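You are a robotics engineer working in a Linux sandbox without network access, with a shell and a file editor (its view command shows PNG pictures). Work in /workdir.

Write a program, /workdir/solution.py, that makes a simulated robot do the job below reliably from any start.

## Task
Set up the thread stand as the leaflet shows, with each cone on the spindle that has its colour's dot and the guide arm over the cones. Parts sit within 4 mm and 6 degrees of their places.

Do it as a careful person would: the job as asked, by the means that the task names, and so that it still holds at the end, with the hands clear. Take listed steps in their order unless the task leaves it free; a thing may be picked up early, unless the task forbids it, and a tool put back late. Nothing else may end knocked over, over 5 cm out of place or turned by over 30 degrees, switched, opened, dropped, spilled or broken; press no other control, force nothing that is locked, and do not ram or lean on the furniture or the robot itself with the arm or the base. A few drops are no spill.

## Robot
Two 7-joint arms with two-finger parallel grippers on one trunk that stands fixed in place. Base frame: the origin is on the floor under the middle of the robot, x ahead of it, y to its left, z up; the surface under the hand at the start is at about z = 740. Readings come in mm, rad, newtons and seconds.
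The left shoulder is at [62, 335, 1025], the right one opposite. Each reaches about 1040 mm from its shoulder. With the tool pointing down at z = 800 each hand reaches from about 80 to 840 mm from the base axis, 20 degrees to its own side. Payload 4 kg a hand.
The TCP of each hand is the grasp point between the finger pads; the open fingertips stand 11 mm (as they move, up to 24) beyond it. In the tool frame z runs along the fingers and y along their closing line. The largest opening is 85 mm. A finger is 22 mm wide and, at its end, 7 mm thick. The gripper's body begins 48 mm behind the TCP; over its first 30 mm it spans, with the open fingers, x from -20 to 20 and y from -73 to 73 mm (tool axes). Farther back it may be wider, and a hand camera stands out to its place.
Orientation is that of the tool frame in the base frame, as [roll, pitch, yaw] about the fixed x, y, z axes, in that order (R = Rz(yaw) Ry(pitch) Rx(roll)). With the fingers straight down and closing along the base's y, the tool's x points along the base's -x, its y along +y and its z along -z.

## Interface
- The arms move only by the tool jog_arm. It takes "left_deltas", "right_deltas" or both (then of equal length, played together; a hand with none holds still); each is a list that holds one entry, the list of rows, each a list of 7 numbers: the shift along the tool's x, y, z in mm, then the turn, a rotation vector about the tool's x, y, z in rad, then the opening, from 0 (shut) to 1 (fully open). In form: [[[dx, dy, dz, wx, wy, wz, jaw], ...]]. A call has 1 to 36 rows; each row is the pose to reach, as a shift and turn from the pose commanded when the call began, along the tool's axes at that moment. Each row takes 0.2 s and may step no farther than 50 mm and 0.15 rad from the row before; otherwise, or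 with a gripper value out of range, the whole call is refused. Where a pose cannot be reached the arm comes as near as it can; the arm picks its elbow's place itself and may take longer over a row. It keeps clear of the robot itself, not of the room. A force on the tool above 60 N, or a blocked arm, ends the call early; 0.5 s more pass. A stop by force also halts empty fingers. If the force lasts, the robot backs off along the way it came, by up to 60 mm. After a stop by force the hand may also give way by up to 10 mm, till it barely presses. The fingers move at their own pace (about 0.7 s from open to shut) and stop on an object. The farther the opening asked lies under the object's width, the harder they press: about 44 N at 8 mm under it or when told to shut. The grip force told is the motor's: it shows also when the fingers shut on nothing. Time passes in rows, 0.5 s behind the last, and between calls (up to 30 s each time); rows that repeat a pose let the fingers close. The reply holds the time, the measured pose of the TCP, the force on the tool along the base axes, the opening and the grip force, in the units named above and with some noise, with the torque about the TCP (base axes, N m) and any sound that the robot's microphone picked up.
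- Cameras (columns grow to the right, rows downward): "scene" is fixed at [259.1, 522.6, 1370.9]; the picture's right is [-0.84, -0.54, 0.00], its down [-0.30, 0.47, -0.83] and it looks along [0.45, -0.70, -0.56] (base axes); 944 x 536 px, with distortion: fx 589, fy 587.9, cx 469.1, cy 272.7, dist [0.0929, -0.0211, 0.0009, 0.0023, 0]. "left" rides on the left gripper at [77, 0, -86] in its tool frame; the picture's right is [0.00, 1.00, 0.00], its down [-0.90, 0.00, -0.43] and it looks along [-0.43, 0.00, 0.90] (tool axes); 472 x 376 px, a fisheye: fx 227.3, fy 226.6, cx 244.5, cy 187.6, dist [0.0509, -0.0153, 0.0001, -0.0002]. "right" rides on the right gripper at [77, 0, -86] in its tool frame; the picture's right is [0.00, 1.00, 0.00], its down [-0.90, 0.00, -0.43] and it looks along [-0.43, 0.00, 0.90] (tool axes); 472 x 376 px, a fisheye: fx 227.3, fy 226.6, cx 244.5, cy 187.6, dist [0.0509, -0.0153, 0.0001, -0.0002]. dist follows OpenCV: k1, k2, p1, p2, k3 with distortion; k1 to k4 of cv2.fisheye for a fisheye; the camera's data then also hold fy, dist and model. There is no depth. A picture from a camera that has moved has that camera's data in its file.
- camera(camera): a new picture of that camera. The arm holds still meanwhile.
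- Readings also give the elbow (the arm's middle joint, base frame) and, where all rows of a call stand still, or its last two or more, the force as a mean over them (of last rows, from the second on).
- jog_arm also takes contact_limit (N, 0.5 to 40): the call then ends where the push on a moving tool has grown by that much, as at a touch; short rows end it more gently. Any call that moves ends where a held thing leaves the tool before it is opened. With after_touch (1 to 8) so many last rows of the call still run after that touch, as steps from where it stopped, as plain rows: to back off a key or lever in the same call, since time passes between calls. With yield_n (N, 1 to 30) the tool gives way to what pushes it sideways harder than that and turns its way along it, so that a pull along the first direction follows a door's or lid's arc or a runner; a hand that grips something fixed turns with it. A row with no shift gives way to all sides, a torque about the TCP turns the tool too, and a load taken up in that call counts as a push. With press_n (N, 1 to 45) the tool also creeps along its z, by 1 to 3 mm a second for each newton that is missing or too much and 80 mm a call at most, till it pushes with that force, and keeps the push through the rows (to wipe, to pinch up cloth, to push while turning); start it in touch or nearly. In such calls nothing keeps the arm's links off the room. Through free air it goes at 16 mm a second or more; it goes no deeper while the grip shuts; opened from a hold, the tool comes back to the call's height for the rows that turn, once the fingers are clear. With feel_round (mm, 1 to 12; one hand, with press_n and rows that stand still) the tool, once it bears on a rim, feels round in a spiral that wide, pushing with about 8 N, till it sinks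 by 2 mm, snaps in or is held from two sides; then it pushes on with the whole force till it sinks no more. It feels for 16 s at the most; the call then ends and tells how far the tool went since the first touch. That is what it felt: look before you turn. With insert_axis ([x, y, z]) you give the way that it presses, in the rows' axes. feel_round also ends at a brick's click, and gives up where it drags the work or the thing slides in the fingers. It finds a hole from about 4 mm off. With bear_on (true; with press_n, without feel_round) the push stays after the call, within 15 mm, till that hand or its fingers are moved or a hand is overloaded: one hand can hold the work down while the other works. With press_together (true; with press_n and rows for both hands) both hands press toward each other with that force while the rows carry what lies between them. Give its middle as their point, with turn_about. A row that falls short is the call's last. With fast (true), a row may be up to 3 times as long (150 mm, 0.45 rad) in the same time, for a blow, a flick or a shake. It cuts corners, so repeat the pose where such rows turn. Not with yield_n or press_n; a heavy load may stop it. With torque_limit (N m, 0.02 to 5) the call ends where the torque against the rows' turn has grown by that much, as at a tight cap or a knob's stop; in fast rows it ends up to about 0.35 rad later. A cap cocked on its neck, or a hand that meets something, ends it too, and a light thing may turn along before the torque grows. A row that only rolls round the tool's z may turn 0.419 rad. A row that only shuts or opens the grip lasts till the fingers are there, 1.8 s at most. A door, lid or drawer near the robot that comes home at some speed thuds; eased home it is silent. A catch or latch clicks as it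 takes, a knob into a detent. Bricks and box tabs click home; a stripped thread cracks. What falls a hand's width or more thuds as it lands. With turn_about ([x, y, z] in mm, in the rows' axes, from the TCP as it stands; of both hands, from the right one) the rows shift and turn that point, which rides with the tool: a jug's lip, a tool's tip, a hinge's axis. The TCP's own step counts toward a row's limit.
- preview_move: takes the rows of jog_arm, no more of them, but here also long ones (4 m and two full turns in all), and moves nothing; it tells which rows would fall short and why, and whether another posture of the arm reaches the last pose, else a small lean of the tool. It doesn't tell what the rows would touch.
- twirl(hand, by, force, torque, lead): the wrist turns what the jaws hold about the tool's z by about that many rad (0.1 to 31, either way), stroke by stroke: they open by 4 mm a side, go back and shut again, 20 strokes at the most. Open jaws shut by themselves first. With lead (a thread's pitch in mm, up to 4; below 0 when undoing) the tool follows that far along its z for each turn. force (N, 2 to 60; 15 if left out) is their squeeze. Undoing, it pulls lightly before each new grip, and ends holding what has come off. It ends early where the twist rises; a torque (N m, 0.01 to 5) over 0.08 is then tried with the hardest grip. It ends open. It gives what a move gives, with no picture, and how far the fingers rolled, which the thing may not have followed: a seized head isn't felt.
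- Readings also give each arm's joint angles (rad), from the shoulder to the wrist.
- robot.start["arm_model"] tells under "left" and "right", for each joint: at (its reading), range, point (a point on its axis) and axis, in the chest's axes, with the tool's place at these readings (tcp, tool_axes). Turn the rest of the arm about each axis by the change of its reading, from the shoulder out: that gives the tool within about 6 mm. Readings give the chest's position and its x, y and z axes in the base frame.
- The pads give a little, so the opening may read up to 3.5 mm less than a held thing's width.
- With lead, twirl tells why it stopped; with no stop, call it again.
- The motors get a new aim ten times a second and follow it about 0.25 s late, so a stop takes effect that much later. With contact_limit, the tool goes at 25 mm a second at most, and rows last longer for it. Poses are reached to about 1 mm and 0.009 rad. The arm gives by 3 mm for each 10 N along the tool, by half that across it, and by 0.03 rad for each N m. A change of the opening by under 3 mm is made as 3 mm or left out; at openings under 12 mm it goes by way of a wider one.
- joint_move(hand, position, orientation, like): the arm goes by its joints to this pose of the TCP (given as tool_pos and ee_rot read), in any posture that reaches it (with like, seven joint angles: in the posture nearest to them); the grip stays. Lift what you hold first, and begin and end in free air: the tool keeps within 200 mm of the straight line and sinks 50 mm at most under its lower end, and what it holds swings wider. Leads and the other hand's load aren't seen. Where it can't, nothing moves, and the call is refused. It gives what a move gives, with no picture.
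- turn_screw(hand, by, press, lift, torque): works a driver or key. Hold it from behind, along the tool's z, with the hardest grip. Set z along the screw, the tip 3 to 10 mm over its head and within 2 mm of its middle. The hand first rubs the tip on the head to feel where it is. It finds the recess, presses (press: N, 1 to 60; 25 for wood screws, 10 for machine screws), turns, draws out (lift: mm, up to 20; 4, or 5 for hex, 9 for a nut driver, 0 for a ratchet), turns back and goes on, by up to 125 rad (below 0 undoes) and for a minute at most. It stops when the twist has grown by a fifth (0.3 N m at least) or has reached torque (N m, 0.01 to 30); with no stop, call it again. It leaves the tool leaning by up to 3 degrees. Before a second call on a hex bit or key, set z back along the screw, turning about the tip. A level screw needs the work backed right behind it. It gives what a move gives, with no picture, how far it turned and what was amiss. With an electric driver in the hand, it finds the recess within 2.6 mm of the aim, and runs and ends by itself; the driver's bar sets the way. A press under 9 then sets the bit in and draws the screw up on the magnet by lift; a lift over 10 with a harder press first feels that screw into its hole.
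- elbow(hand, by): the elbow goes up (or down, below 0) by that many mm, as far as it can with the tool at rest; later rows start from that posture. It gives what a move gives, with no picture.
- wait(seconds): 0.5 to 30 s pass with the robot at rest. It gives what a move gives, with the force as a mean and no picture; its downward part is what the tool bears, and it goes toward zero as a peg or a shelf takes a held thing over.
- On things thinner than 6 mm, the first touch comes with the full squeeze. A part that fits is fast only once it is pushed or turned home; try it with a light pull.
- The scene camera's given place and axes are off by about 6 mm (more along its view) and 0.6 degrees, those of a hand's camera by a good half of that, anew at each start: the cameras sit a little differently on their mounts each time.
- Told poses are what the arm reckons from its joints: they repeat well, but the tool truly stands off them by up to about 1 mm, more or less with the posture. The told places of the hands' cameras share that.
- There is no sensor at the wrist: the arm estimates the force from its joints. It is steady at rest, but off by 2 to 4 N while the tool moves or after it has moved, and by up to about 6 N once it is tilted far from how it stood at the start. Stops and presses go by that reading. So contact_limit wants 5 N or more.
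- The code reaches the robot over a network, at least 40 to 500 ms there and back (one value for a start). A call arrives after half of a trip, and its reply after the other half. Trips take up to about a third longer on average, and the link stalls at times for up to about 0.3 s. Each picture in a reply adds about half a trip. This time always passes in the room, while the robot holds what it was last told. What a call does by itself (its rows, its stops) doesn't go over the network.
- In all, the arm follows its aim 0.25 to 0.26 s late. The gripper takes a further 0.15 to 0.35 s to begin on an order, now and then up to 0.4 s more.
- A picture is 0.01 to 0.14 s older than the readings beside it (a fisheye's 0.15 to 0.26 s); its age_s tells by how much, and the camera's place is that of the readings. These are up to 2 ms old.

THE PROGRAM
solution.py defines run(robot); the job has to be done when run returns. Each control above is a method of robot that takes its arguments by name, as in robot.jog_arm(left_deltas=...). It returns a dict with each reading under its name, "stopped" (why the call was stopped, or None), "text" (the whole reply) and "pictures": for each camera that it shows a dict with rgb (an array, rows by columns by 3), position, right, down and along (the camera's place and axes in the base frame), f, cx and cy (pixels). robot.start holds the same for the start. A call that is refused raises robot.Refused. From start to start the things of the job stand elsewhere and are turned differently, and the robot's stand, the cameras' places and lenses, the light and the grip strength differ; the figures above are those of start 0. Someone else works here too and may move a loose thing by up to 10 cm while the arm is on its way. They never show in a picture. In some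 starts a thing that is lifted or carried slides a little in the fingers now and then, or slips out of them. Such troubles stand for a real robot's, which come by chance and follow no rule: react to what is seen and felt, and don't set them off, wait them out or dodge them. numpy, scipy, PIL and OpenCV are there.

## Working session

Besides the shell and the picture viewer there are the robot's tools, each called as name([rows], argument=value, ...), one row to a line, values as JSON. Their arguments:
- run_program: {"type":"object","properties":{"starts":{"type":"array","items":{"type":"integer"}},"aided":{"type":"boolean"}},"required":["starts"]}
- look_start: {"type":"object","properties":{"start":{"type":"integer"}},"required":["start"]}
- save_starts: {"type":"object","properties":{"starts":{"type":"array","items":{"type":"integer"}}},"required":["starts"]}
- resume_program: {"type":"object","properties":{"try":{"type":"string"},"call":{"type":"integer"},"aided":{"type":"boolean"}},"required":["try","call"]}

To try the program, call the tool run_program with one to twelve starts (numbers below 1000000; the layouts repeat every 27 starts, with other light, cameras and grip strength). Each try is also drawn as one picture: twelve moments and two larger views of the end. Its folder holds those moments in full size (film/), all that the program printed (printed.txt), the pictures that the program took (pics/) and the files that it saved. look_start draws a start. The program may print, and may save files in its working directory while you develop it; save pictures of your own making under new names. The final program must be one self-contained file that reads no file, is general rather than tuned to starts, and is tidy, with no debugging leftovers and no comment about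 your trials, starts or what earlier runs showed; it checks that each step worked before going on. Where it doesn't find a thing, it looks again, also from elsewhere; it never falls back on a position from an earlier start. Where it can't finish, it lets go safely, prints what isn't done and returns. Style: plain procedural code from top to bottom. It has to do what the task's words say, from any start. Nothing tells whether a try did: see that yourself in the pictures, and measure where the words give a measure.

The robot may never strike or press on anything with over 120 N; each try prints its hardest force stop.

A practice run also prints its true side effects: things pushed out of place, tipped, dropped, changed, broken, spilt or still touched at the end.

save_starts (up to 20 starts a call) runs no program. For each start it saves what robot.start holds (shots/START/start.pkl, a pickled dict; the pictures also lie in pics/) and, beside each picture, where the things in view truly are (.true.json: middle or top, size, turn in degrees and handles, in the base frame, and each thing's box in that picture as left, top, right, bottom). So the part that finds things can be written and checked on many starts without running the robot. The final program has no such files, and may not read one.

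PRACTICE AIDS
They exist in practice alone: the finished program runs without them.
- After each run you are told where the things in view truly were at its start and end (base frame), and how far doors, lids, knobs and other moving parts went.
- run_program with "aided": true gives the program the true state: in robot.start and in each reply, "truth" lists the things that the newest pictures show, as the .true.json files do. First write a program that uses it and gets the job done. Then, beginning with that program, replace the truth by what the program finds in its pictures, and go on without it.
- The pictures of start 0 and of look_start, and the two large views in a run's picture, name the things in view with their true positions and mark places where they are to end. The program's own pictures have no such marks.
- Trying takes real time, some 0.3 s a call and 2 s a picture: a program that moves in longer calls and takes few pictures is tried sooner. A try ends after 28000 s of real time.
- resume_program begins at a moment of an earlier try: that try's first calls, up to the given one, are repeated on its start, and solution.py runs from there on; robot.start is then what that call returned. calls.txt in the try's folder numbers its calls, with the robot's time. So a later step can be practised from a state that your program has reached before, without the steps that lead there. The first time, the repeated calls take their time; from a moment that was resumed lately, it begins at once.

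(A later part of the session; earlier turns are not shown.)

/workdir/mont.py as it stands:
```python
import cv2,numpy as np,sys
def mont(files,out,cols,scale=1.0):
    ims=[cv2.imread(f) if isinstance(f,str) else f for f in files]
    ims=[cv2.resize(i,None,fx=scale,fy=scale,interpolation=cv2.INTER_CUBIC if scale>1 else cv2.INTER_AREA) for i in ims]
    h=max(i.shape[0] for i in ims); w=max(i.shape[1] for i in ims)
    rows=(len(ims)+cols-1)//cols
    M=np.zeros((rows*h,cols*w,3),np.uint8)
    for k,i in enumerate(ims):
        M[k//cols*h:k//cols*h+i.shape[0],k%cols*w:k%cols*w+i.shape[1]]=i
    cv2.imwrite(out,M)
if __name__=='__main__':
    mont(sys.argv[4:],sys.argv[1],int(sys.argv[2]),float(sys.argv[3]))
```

View /workdir/v/a.png

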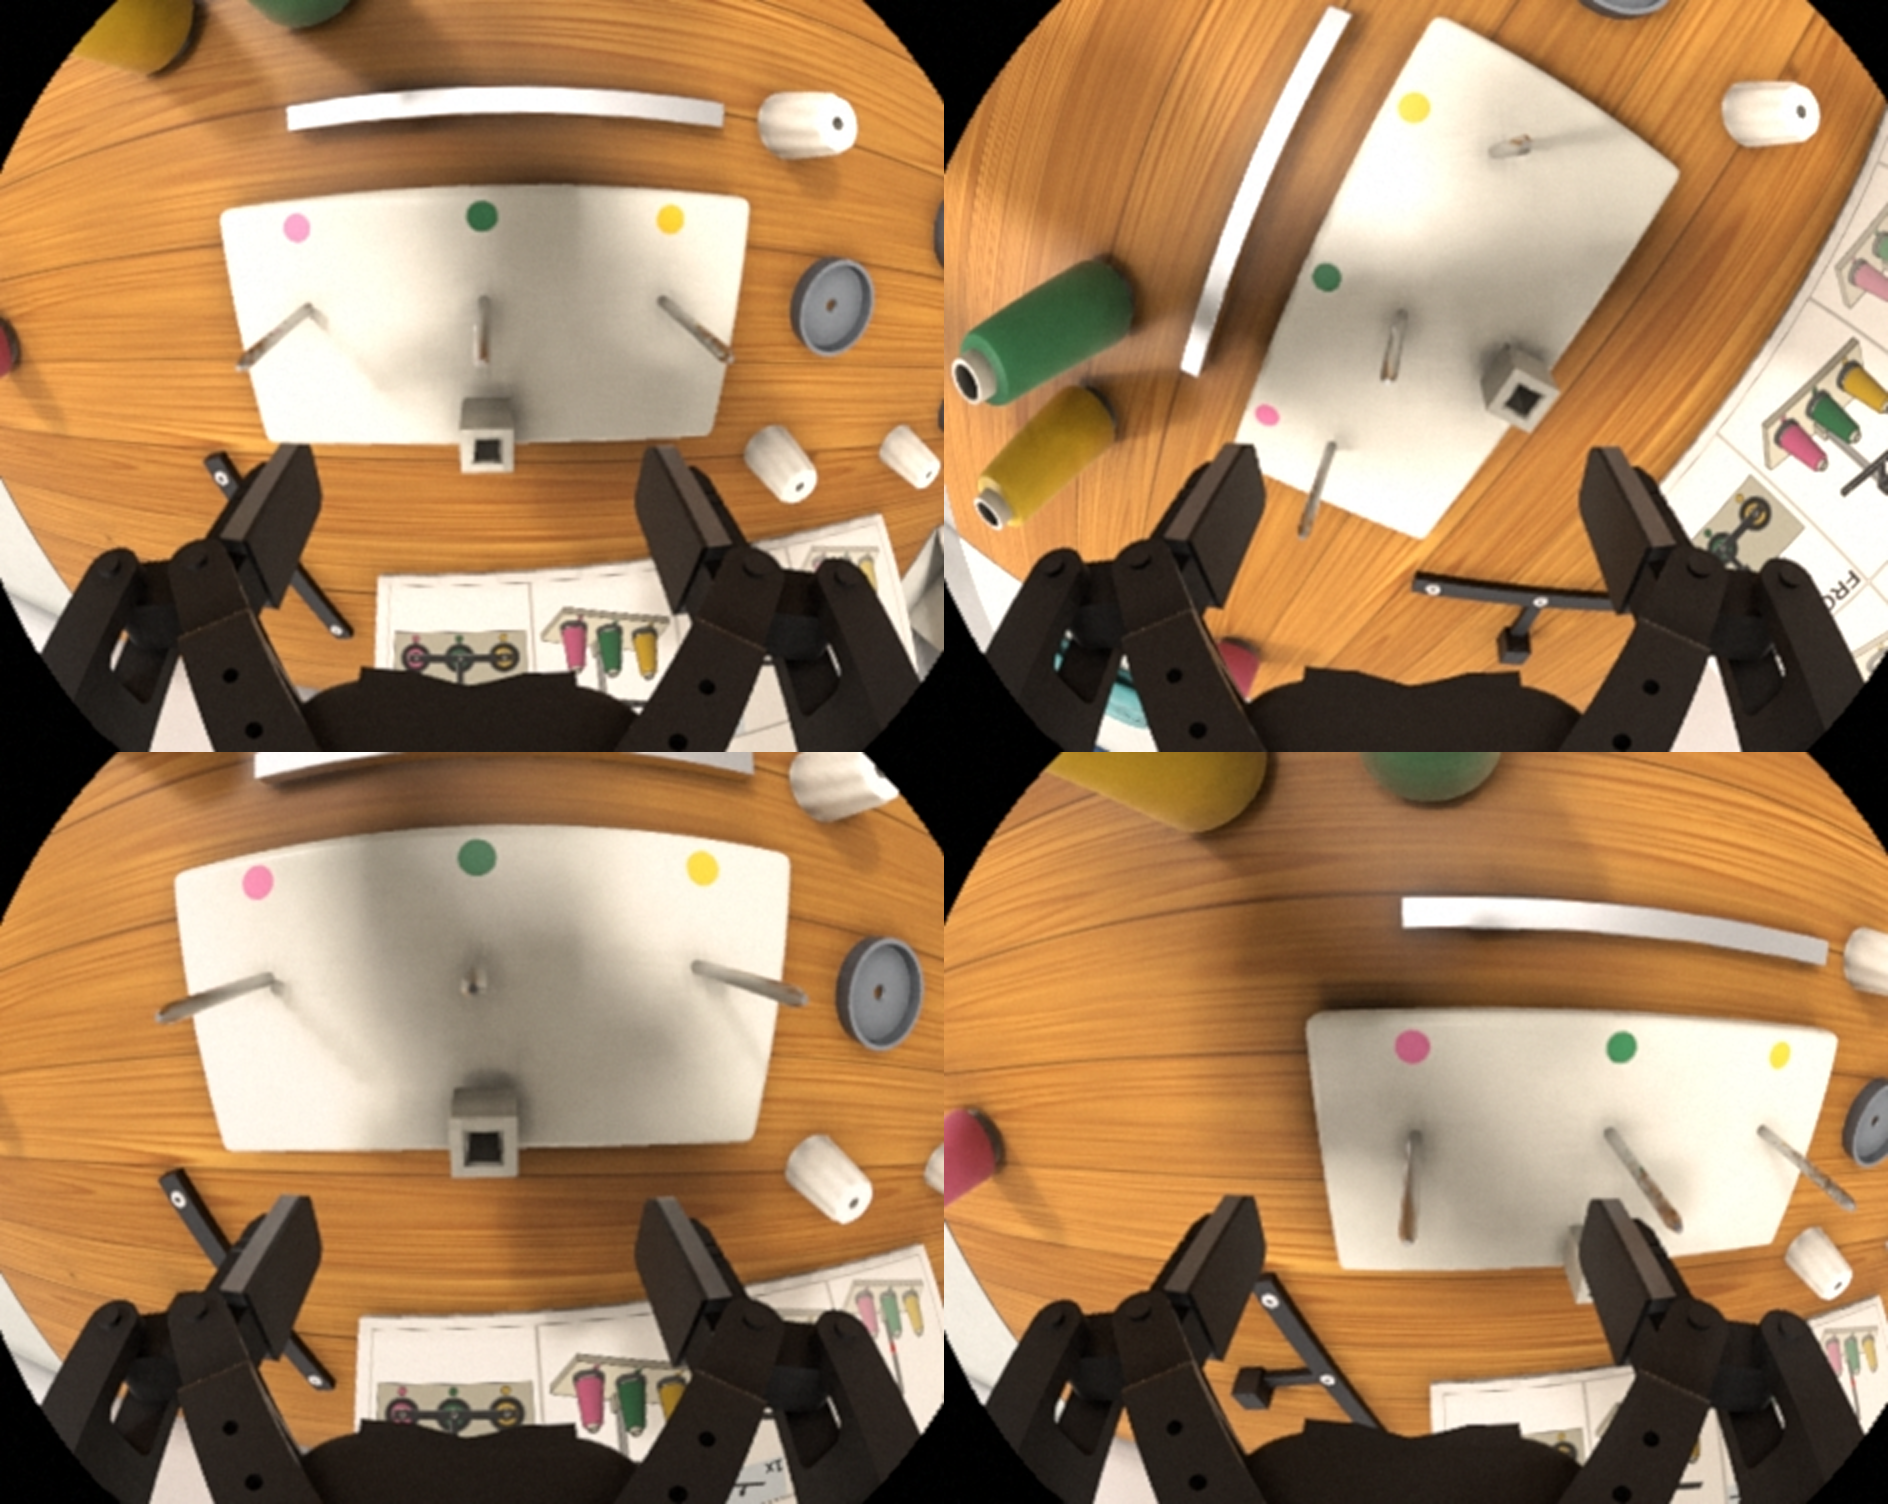

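View /workdir/v/b.png

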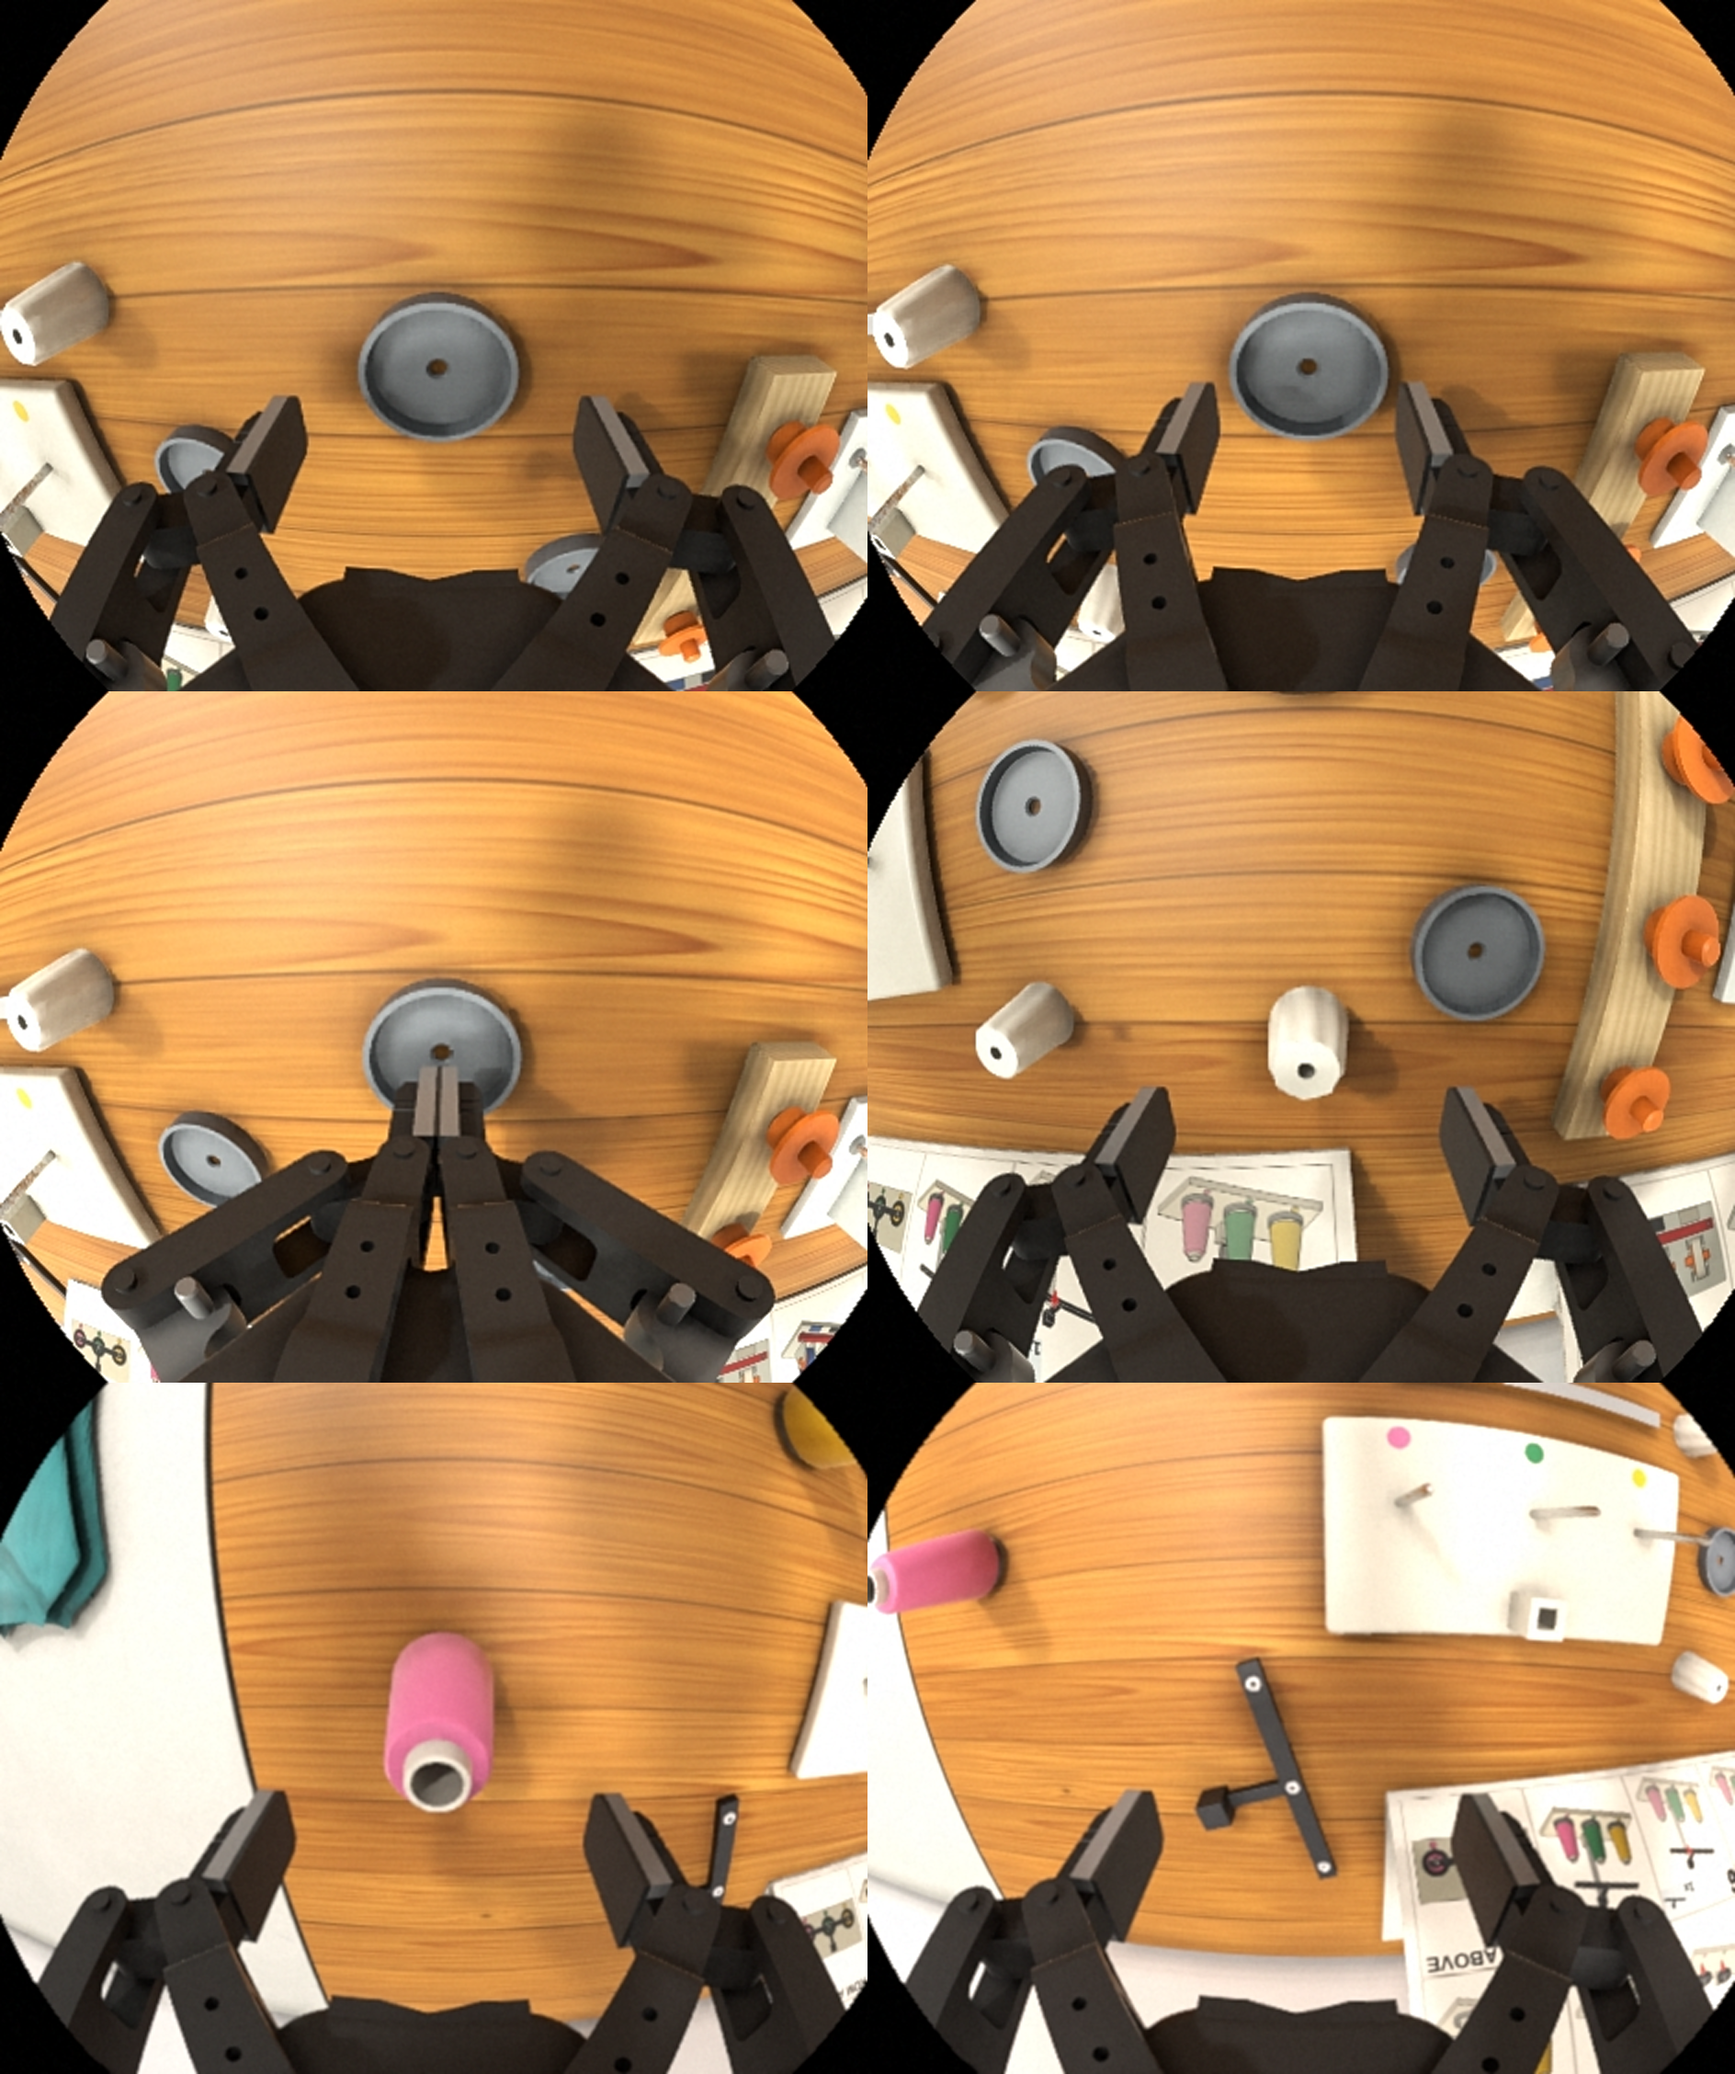

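```bash
cd /workdir; cat > lib0.py <<'E'
import time, pickle
import numpy as np, cv2
from scipy.spatial.transform import Rotation as Rot
def pose(r,h):
    return np.array(r[h+'_tool_pos'],float), Rot.from_euler('xyz',r[h+'_ee_rot']).as_matrix()
def axes(phi,th=0.0):
    phi,th=np.radians([phi,th]); d=np.array([np.cos(phi),np.sin(phi),0]); up=np.array([0,0,1.])
    x=np.cos(th)*d+np.sin(th)*up; z=np.sin(th)*d-np.cos(th)*up
    return np.column_stack([x,np.cross(z,x),z])
class S: cmd={}; jaw={}
LOG=[]
def init(robot):
    S.r=robot.start
    for h in ('left','right'): S.cmd[h]=pose(S.r,h); S.jaw[h]=1.0
def move(robot,h,p,R=None,gap=None,step=40,turn=0.14,hold=0,**kw):
    p0,R0=S.cmd[h]
    if R is None: R=R0
    if gap is not None: S.jaw[h]=gap/85
    p=np.array(p,float)
    d=R0.T@(p-p0); w=Rot.from_matrix(R0.T@R).as_rotvec()
    n=int(max(1,np.ceil(np.linalg.norm(d)/step),np.ceil(np.linalg.norm(w)/turn)))
    rows=[[*map(float,d*k/n),*map(float,w*k/n),float(S.jaw[h])] for k in range(1,n+1)]
    rows+=[rows[-1]]*hold
    S.r=robot.jog_arm(**{h+'_deltas':[rows]},**kw)
    p1,R1=pose(S.r,h)
    e=Rot.from_matrix(R1@R.T).as_rotvec()
    S.cmd[h]=(p,R) if S.r['stopped'] is None and np.linalg.norm(p1-p)<3 and np.linalg.norm(e)<0.02 else (p1,R1)
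    LOG.append(('move',h,dict(S.r),p,R))
    print('mv',h[0],np.round(p,1),'e',np.round(p1-p,1),np.round(e,3),S.r['stopped'],'t',S.r['time_s'],'F',S.r[h+'_contact_force'],'gap',S.r[h+'_finger_gap'],S.r[h+'_gripper_force'],'q',np.round(S.r[h+'_joint angles'],2))
    return S.r
def snap(robot,c,tag=''):
    r=robot.camera(camera=c)
    LOG.append(('snap',c,r,tag,dict(S.r)))
    print('snap',sum(l[0]=='snap' for l in LOG)-1,tag,c)
    return r
def dump():
    pickle.dump(LOG,open('log.pkl','wb'))
E
cat > ex2.py <<'E'
def run(robot):
    init(robot)
    try: go(robot)
    finally: dump()
def go(robot):
    L,Rt='left','right'
    move(robot,L,[520,330,1000],axes(270))
    move(robot,L,[520,330,1000],axes(360,25))
    for p,ph,th in [([676,-178,900],180,0),([676,-178,900],135,0),([676,-178,900],90,10),([676,-178,880],45,25),([676,-178,880],0,25),([676,-178,880],-45,25),([660,-178,860],0,45),([680,-260,860],0,30),([680,-100,860],0,30),([735,-176,815],0,30),([735,-176,815],40,40),([735,-176,900],0,30),([676,-178,900],0,30),([660,-290,850],60,65)]:
        move(robot,Rt,p,axes(ph,th)); snap(robot,Rt,'base')
    move(robot,Rt,[700,-300,950],axes(0,30))
    for p,ph,th in [([860,-359,900],0,35),([860,-359,810],0,35),([860,-385,800],20,40),([860,-385,800],-30,45)]:
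        move(robot,Rt,p,axes(ph,th)); snap(robot,Rt,'arm')
    move(robot,Rt,[800,-359,950],axes(0,35))
    move(robot,Rt,[680,-563,950],axes(-20,30)); snap(robot,Rt,'cone')
    move(robot,Rt,[680,-563,880],axes(-20,30)); snap(robot,Rt,'cone')
    move(robot,Rt,[680,-563,820],axes(-20,30)); snap(robot,Rt,'cone')
    move(robot,Rt,[680,-563,820],gap=0,hold=5); snap(robot,Rt,'cone')
    move(robot,Rt,[680,-563,1000]); snap(robot,Rt,'cone')
    move(robot,Rt,[620,-200,1020],axes(60,30))
    move(robot,L,[620,50,950],axes(270,60)); snap(robot,L,'hand');snap(robot,'scene','hand')
    move(robot,Rt,[620,-150,1020],axes(90,75))
    move(robot,L,[620,0,930],axes(270,75)); snap(robot,L,'hand')
    move(robot,Rt,[620,-150,1000],axes(90,110)); snap(robot,L,'hand')
    move(robot,Rt,[620,-200,1020],axes(0,30)); snap(robot,L,'hand')
    move(robot,Rt,[680,-563,1000],axes(-20,30))
    move(robot,Rt,[680,-563,820],axes(-20,30))
    move(robot,Rt,[680,-563,820],gap=85,hold=3)
    move(robot,Rt,[680,-563,950])
    move(robot,Rt,[620,-200,950],axes(0,0)); snap(robot,L,'hand');snap(robot,'scene','hand')
    move(robot,Rt,[620,-200,950],axes(90,0)); snap(robot,L,'hand');snap(robot,'scene','hand')
    move(robot,Rt,[620,-200,950],axes(90,0),gap=30,hold=3); snap(robot,L,'hand')
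    move(robot,Rt,[500,-400,1000],axes(0,25),gap=85)
    for p,ph,th in [([676,-100,900],-45,25),([676,-150,880],-45,35),([676,-100,880],-90,25),([660,-60,900],0,25),([766,142,900],0,25),([766,142,800],0,25),([766,142,770],0,25),([766,142,900],0,25),([598,139,900],0,25),([598,139,790],0,25)]:
        move(robot,L,p,axes(ph,th)); snap(robot,L,'l')
    p=np.array([598,139,790.])
    for d in [.3,.3,.3,.5,.5,-.3,-.3,-.5,-1,1]:
        p=p+[d,0,0]; move(robot,L,p)
    r=move(robot,L,[598,250,800],axes(0,0),gap=58,hold=3)
    r=move(robot,L,[598,250,745],contact_limit=6); print(r['text'])
    r=move(robot,L,[598,250,800],axes(0,30))
    r=move(robot,L,[598,250,745],contact_limit=6)
    r=move(robot,L,[598,250,800],axes(0,0),gap=12)
    r=move(robot,L,[598,250,745],contact_limit=6)
    r=move(robot,L,[598,250,900])
    print(robot.preview_move(left_deltas=[[[500,0,0,0,0,0,1]]]))
E
cat lib0.py ex2.py > solution.py
```

```text
(no output)
```

run_program(starts=[0])

```text
start 0: the program ran to its end; ended at 134 s after 112 calls; force stops 0; side effects: none; picture: runs/005_start0/film.png
truly, at the start (base frame, mm): stand base middle [676.0, -178.0, 784.0], turned -88.0 degrees; cone dish middle [660.0, 23.0, 745.0], turned 147.0 degrees; cone holder middle [565.0, -25.0, 761.0], turned -32.0 degrees; cone dish middle [598.0, 139.0, 745.0], turned -11.0 degrees; cone holder middle [760.0, 8.0, 761.0], turned 138.0 degrees; cone dish middle [730.0, 214.0, 745.0], turned -88.0 degrees; cone holder middle [766.0, 142.0, 761.0], turned -95.0 degrees; overlock cone middle [509.0, -347.0, 795.0], turned 178.0 degrees; overlock cone middle [505.0, -259.0, 795.0], turned -95.0 degrees; overlock cone middle [680.0, -563.0, 795.0], turned -141.0 degrees;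 square mast middle [572.0, -169.0, 746.0], turned 142.0 degrees; guide arm middle [872.0, -359.0, 753.0], turned -163.0 degrees; roll spindle middle [630.0, 300.0, 767.0], turned 90.0 degrees; roll spindle middle [710.0, 300.0, 767.0], turned 90.0 degrees; spindle block middle [710.0, 300.0, 749.0], turned -90.0 degrees
truly, at the end (base frame, mm): stand base middle [676.0, -178.0, 784.0], turned -88.0 degrees; cone dish middle [660.0, 23.0, 745.0], turned 147.0 degrees; cone holder middle [565.0, -25.0, 761.0], turned -32.0 degrees; cone dish middle [598.0, 139.0, 745.0], turned -11.0 degrees; cone holder middle [760.0, 8.0, 761.0], turned 138.0 degrees; cone dish middle [730.0, 214.0, 745.0], turned -88.0 degrees; cone holder middle [766.0, 142.0, 761.0], turned -95.0 degrees; overlock cone middle [509.0, -347.0, 795.0], turned 178.0 degrees; overlock cone middle [505.0, -259.0, 795.0], turned -95.0 degrees; overlock cone middle [677.0, -563.0, 795.0], turned -158.0 degrees; square mast middle [572.0, -169.0, 746.0], turned 142.0 degrees; guide arm middle [872.0, -359.0, 753.0], turned -163.0 degrees; roll spindle middle [630.0, 300.0, 767.0], turned 90.0 degrees; roll spindle middle [710.0, 300.0, 767.0], turned 90.0 degrees; spindle block middle [710.0, 300.0, 749.0], turned -90.0 degrees; roll spindle middle [790.0, 300.0, 767.0], turned 90.0 degrees
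5, -0.1, 1.8] gap 58.4 0.0 q [ 0.35  0.86  0.37  1.5  -0.38  0.85  0.14]
time_s: 125.1
left_tool_pos: [596.8, 248.9, 777.2]
left_ee_rot: [3.138, -0.002, 0.007]
left_contact_force: [-2.5, -0.1, 1.8]
left_ft_torque: [0.19, 0.02, 0.19]
left_finger_gap: 58.4
left_gripper_force: 0.0
left_joint angles: [0.354, 0.864, 0.367, 1.497, -0.377, 0.848, 0.138]
left_elbow: [364.0, 224.0, 1296.1]
right_tool_pos: [500.4, -399.7, 998.9]
right_ee_rot: [-3.136, -0.438, 0.004]
right_contact_force: [0.6, -0.2, -0.5]
right_ft_torque: [0.13, 0.01, -0.1]
right_finger_gap: 85.1
right_gripper_force: 0.0
right_joint angles: [0.812, 0.206, 1.234, 2.028, 2.571, -0.703, -2.382]
right_elbow: [129.9, -270.1, 1435.0]
left joints allow a turn about the tool's z of: [4.014, -3.665]
chest position: [-0.1, 0.1, 1025.0]
chest axes: [[1.0, 0.0, 0.0], [0.0, 1.0, 0.0], [0.0, 0.0, 1.0]]
stops so far: 1
stopped in row 2 (left hand): the force on the tool changed by as much as was asked; the commanded pose now lies on the row's line, as far along as the tool got
mv l [598. 250. 800.] e [-0.1 -0.4  0.3] [ 0.001  0.001 -0.002] None t 126.8 F [-0.4, 0.5, -0.1] gap 58.4 0.1 q [ 0.26  0.67  0.09  2.05 -0.53 -0.1   0.33]
mv l [598. 250. 745.] e [-0.1 -0.7 34.9] [ 0.001  0.002 -0.003] stopped in row 2 (left hand): the force on the tool changed by as much as was asked; the commanded pose now lies on the row's line, as far along as the tool got t 128.7 F [0.3, 0.3, 1.4] gap 58.4 0.7 q [ 0.23  0.72  0.04  2.05 -0.51 -0.16  0.32]
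mv l [598. 250. 800.] e [-0.4  1.1 -0.7] [-0.    -0.     0.003] None t 130.3 F [-0.7, 0.3, 0.4] gap 11.9 0.1 q [ 0.29  0.82  0.25  1.48 -0.24  0.88  0.04]
mv l [598. 250. 745.] e [-0.7  0.4 19.2] [-0.002  0.002  0.003] stopped in row 2 (left hand): the force on the tool changed by as much as was asked; the commanded pose now lies on the row's line, as far along as the tool got t 132.8 F [-3.4, 1.2, 2.1] gap 11.9 0.4 q [ 0.28  0.87  0.24  1.5  -0.26  0.8   0.05]
mv l [598. 250. 900.] e [0.  0.3 0.4] [-0.002 -0.004  0.001] None t 134.2 F [-2.4, 1.9, 0.8] gap 11.9 0.0 q [ 0.3   0.68  0.27  1.38 -0.19  1.11 -0.  ]
{'stopped': None, 'text': 'left hand would fall short: row 1 (row 1: joint 4 at its end (1 is at the shoulder); short by 330.0 mm and 0.0 rad; no clear posture reaches the last pose from here)', 'left hand would fall short': 'row 1 (row 1: joint 4 at its end (1 is at the shoulder); short by 330.0 mm and 0.0 rad; no clear posture reaches the last pose from here)', 'pictures': {}}
```

```bash
cd /workdir; grep '^mv' runs/005_start0/printed.txt | sed 's/None//; s/  */ /g; s/F \[[^]]*\]//' | cut -c1-170 | sed -n '1,24p;50,70p'; cat > snaps.py <<'E'
import pickle,sys,cv2
from mont import mont
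def snaps(run):
    return [l for l in pickle.load(open(f'runs/{run}/log.pkl','rb')) if l[0]=='snap']
if __name__=='__main__':
    S=snaps(sys.argv[1])
    ims=[]
    for k in map(int,sys.argv[5:]):
        im=S[k][2]['pictures'][S[k][1]]['rgb'][:,:,::-1].copy(); cv2.putText(im,str(k),(3,14),0,.5,(0,255,0),1); ims.append(im)
    mont(ims,sys.argv[2],int(sys.argv[3]),float(sys.argv[4]))
E
grep snap runs/005_start0/printed.txt | tr '\n' ';'; python3 snaps.py 005_start0 v/a.png 4 1 4 6 9 10 13 15 16 17 20 21 22 24 25 26 27 29
```

```text
mv l [ 520. 330. 1000.] e [ 0. 0.1 -0.2] [-0.003 0.004 -0.001] t 3.1  gap 85.1 0.0 q [-0.04 0.4 -0.05 1.5 0.02 1.24 1.56]
mv l [ 520. 330. 1000.] e [ 0.1 -0.8 0. ] [-0.005 0.001 0.003] t 6.1  gap 85.1 0.0 q [ 0.16 0.14 0.19 1.97 -0.07 0.6 0.07]
mv r [ 676. -178. 900.] e [ 0.2 -1.3 1. ] [ 0. -0.002 0.001] t 8.9  gap 85.1 0.1 q [-0.1 1.11 -1.12 0.9 0.94 1.54 2.47]
mv r [ 676. -178. 900.] e [-0.3 0. -0.2] [-0.003 -0. 0.002] t 11.6  gap 85.1 0.1 q [-0.08 1.08 -1. 0.89 0.84 1.5 1.72]
mv r [ 676. -178. 900.] e [-0.1 -0.4 0.1] [-0.004 -0.001 -0.002] t 13.5  gap 85.1 0.0 q [-0.18 1.05 -0.96 0.96 0.65 1.36 1.03]
mv r [ 676. -178. 880.] e [ 0.1 -0.4 -1. ] [0.003 0.002 0. ] t 16.2  gap 85.1 0.1 q [-0.33 0.87 -0.82 1.47 0.57 0.67 0.23]
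mv r [ 676. -178. 880.] e [0.2 0.5 0. ] [ 0.001 -0.007 -0.001] t 18.1  gap 85.1 0.0 q [ 0.16 0.68 -0.23 1.57 0.56 0.54 -0.74]
mv r [ 676. -178. 880.] e [-0.6 1. -0.7] [-0.002 -0. -0.006] t 20.0  gap 85.1 0.1 q [ 0.48 0.81 0.08 1.28 0.44 0.95 -1.46]
mv r [ 660. -178. 860.] e [ 0. -0.8 0.4] [0.003 0.001 0.001] t 23.1  gap 85.1 0.1 q [ 0.97 0.84 0.92 2. 0.86 -0.37 -1.46]
mv r [ 680. -260. 860.] e [0.1 0.3 0. ] [0. 0.002 0.001] t 25.5  gap 85.1 0.0 q [-0.16 0.72 -0.48 1.72 1.08 0.43 -1.07]
mv r [ 680. -100. 860.] e [-0.1 -0.5 -0.6] [-0.001 0.002 -0.003] t 27.0  gap 85.1 0.0 q [ 0.19 0.8 -0.45 1.54 1.06 0.62 -1.27]
mv r [ 735. -176. 815.] e [ 0. -0.1 -0.7] [0.001 0.002 0.003] t 28.4  gap 85.1 0.0 q [ 0.04 0.91 -0.43 1.47 1.08 0.51 -1.12]
mv r [ 735. -176. 815.] e [ 0.7 -0.4 0.8] [ 0.002 -0.004 0.003] t 30.3  gap 85.1 0.0 q [-0.46 1.14 -0.97 1.55 1.27 0.35 -0.29]
mv r [ 735. -176. 900.] e [-0.2 -0.8 0.4] [ 0.003 0.001 -0. ] t 32.2  gap 85.1 0.1 q [-0.05 0.82 -0.62 1.41 0.99 0.71 -0.98]
mv r [ 676. -178. 900.] e [-0.2 -1. 0.6] [ 0.001 -0.001 0.003] t 33.5  gap 85.1 0.1 q [-0.05 0.7 -0.6 1.63 1.05 0.62 -1.13]
mv r [ 660. -290. 850.] e [-0.2 -0.4 0.1] [ 0. 0.002 -0.002] t 36.6  gap 85.1 0.0 q [-0.39 0.99 0.04 1.65 1.68 -1.17 -0.55]
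mv r [ 700. -300. 950.] e [-0.1 -0.6 0.5] [ 0.003 -0.001 -0.003] t 39.8  gap 85.1 0.1 q [ 0.61 0.68 0.93 1.6 2.22 -0.7 -2.49]
mv r [ 860. -359. 900.] e [ 0.9 -0.2 0.2] [-0.003 0.002 0.005] t 41.4  gap 85.1 0.1 q [ 0.3 1.03 0.84 1.07 2.07 -0.78 -2.5 ]
mv r [ 860. -359. 810.] e [-0.4 -1.1 0.3] [-0.003 -0.002 0.003] t 42.8  gap 85.1 0.1 q [ 0.26 1.12 0.71 1.15 1.96 -0.61 -2.36]
mv r [ 860. -385. 800.] e [ 0.7 -1. 0.7] [-0.004 0.002 -0.002] t 44.4  gap 85.1 0.1 q [-0.07 1.09 0.28 1.12 1.97 -0.59 -1.77]
mv r [ 860. -385. 800.] e [-0.4 -0.4 -0.4] [ 0.004 -0.001 0.003] t 47.0  gap 85.1 0.1 q [ 0.57 1.38 1.23 1.21 1.8 -0.55 -3.05]
mv r [ 800. -359. 950.] e [-0.7 0.3 -0.1] [-0.006 -0.002 -0.002] t 48.8  gap 85.1 0.0 q [ 0.42 0.88 0.97 1.32 2. -0.81 -2.38]
mv r [ 680. -563. 950.] e [ 0. -0.3 0.3] [ 0.001 -0.006 0.002] t 50.5  gap 85.1 0.1 q [ 0.22 0.79 1.08 1.53 2.04 -0.85 -2.34]
mv r [ 680. -563. 880.] e [-0.4 -0.5 0.2] [-0.002 -0.005 0.002] t 51.8  gap 85.1 0.0 q [ 0.18 0.86 0.97 1.61 1.88 -0.72 -2.19]
mv l [598. 139. 900.] e [-0.9 -0.4 -0.4] [-0.006 0. 0.005] t 111.8  gap 85.1 0.1 q [ 0.84 0.58 0.6 1.78 -0.35 0.48 -0.11]
mv l [598. 139. 790.] e [-0.9 -1.4 -0.8] [-0.003 0. 0.005] t 113.1  gap 85.1 0.1 q [ 0.7 0.76 0.39 1.86 -0.45 0.18 -0.04]
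mv l [598.3 139. 790. ] e [-1.2 -1. -0.3] [-0.004 0.001 0.007] t 114.1  gap 85.1 0.1 q [ 0.7 0.76 0.39 1.86 -0.45 0.18 -0.04]
mv l [598.6 139. 790. ] e [-1.5 -0.9 -0.3] [-0.004 0.001 0.007] t 114.8  gap 85.1 0.0 q [ 0.7 0.76 0.39 1.86 -0.45 0.18 -0.04]
mv l [598.9 139. 790. ] e [-0.2 -1.2 -0.3] [-0.004 0.001 0.007] t 115.7  gap 85.1 0.1 q [ 0.7 0.76 0.39 1.85 -0.45 0.18 -0.04]
mv l [599.4 139. 790. ] e [-0.7 -1.3 -0.2] [-0.004 0.001 0.007] t 116.4  gap 85.1 0.0 q [ 0.7 0.76 0.39 1.85 -0.45 0.18 -0.04]
mv l [599.9 139. 790. ] e [-0.5 -0.7 -0.2] [-0.004 0.001 0.007] t 117.2  gap 85.1 0.1 q [ 0.7 0.76 0.39 1.85 -0.45 0.19 -0.04]
mv l [599.6 139. 790. ] e [-0.3 -0.7 -0.4] [-0.004 0.001 0.007] t 118.0  gap 85.1 0.1 q [ 0.7 0.76 0.39 1.85 -0.45 0.19 -0.04]
mv l [599.3 139. 790. ] e [-0.8 -1.2 -0.3] [-0.004 0.001 0.007] t 118.8  gap 85.1 0.0 q [ 0.7 0.76 0.39 1.85 -0.45 0.18 -0.04]
mv l [598.8 139. 790. ] e [-0.2 -1.2 -0.2] [-0.004 0.001 0.007] t 119.6  gap 85.1 0.1 q [ 0.7 0.76 0.39 1.85 -0.45 0.18 -0.04]
mv l [597.8 139. 790. ] e [-0.7 -1.1 -0.2] [-0.004 0.001 0.007] t 120.4  gap 85.1 0.1 q [ 0.7 0.76 0.39 1.86 -0.45 0.18 -0.04]
mv l [598.8 139. 790. ] e [-0.8 -0.5 -0.1] [-0.004 0.001 0.007] t 121.2  gap 85.1 0.0 q [ 0.7 0.76 0.39 1.86 -0.45 0.18 -0.04]
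mv l [598. 250. 800.] e [-1.3 -0.9 -0.6] [-0.005 -0.002 0.007] t 123.2  gap 58.4 0.0 q [ 0.36 0.83 0.38 1.49 -0.37 0.89 0.13]
mv l [598. 250. 745.] e [-1.2 -1.1 32.2] [-0.004 -0.002 0.007] stopped in row 2 (left hand): the force on the tool changed by as much as was asked; the commanded pose now
mv l [598. 250. 800.] e [-0.1 -0.4 0.3] [ 0.001 0.001 -0.002] t 126.8  gap 58.4 0.1 q [ 0.26 0.67 0.09 2.05 -0.53 -0.1 0.33]
mv l [598. 250. 745.] e [-0.1 -0.7 34.9] [ 0.001 0.002 -0.003] stopped in row 2 (left hand): the force on the tool changed by as much as was asked; the commanded pose now
mv l [598. 250. 800.] e [-0.4 1.1 -0.7] [-0. -0. 0.003] t 130.3  gap 11.9 0.1 q [ 0.29 0.82 0.25 1.48 -0.24 0.88 0.04]
mv l [598. 250. 745.] e [-0.7 0.4 19.2] [-0.002 0.002 0.003] stopped in row 2 (left hand): the force on the tool changed by as much as was asked; the commanded pose now l
mv l [598. 250. 900.] e [0. 0.3 0.4] [-0.002 -0.004 0.001] t 134.2  gap 11.9 0.0 q [ 0.3 0.68 0.27 1.38 -0.19 1.11 -0. ]
snap 0 base right;snap 1 base right;snap 2 base right;snap 3 base right;snap 4 base right;snap 5 base right;snap 6 base right;snap 7 base right;snap 8 base right;snap 9 base right;snap 10 base right;snap 11 base right;snap 12 base right;snap 13 base right;snap 14 arm right;snap 15 arm right;snap 16 arm right;snap 17 arm right;snap 18 cone right;snap 19 cone right;snap 20 cone right;snap 21 cone right;snap 22 cone right;snap 23 hand left;snap 24 hand scene;snap 25 hand left;snap 26 hand left;snap 27 hand left;snap 28 hand left;snap 29 hand scene;snap 30 hand left;snap 31 hand scene;snap 32 hand left;snap 33 l left;snap 34 l left;snap 35 l left;snap 36 l left;snap 37 l left;snap 38 l left;snap 39 l left;snap 40 l left;snap 41 l left;snap 42 l left;
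```

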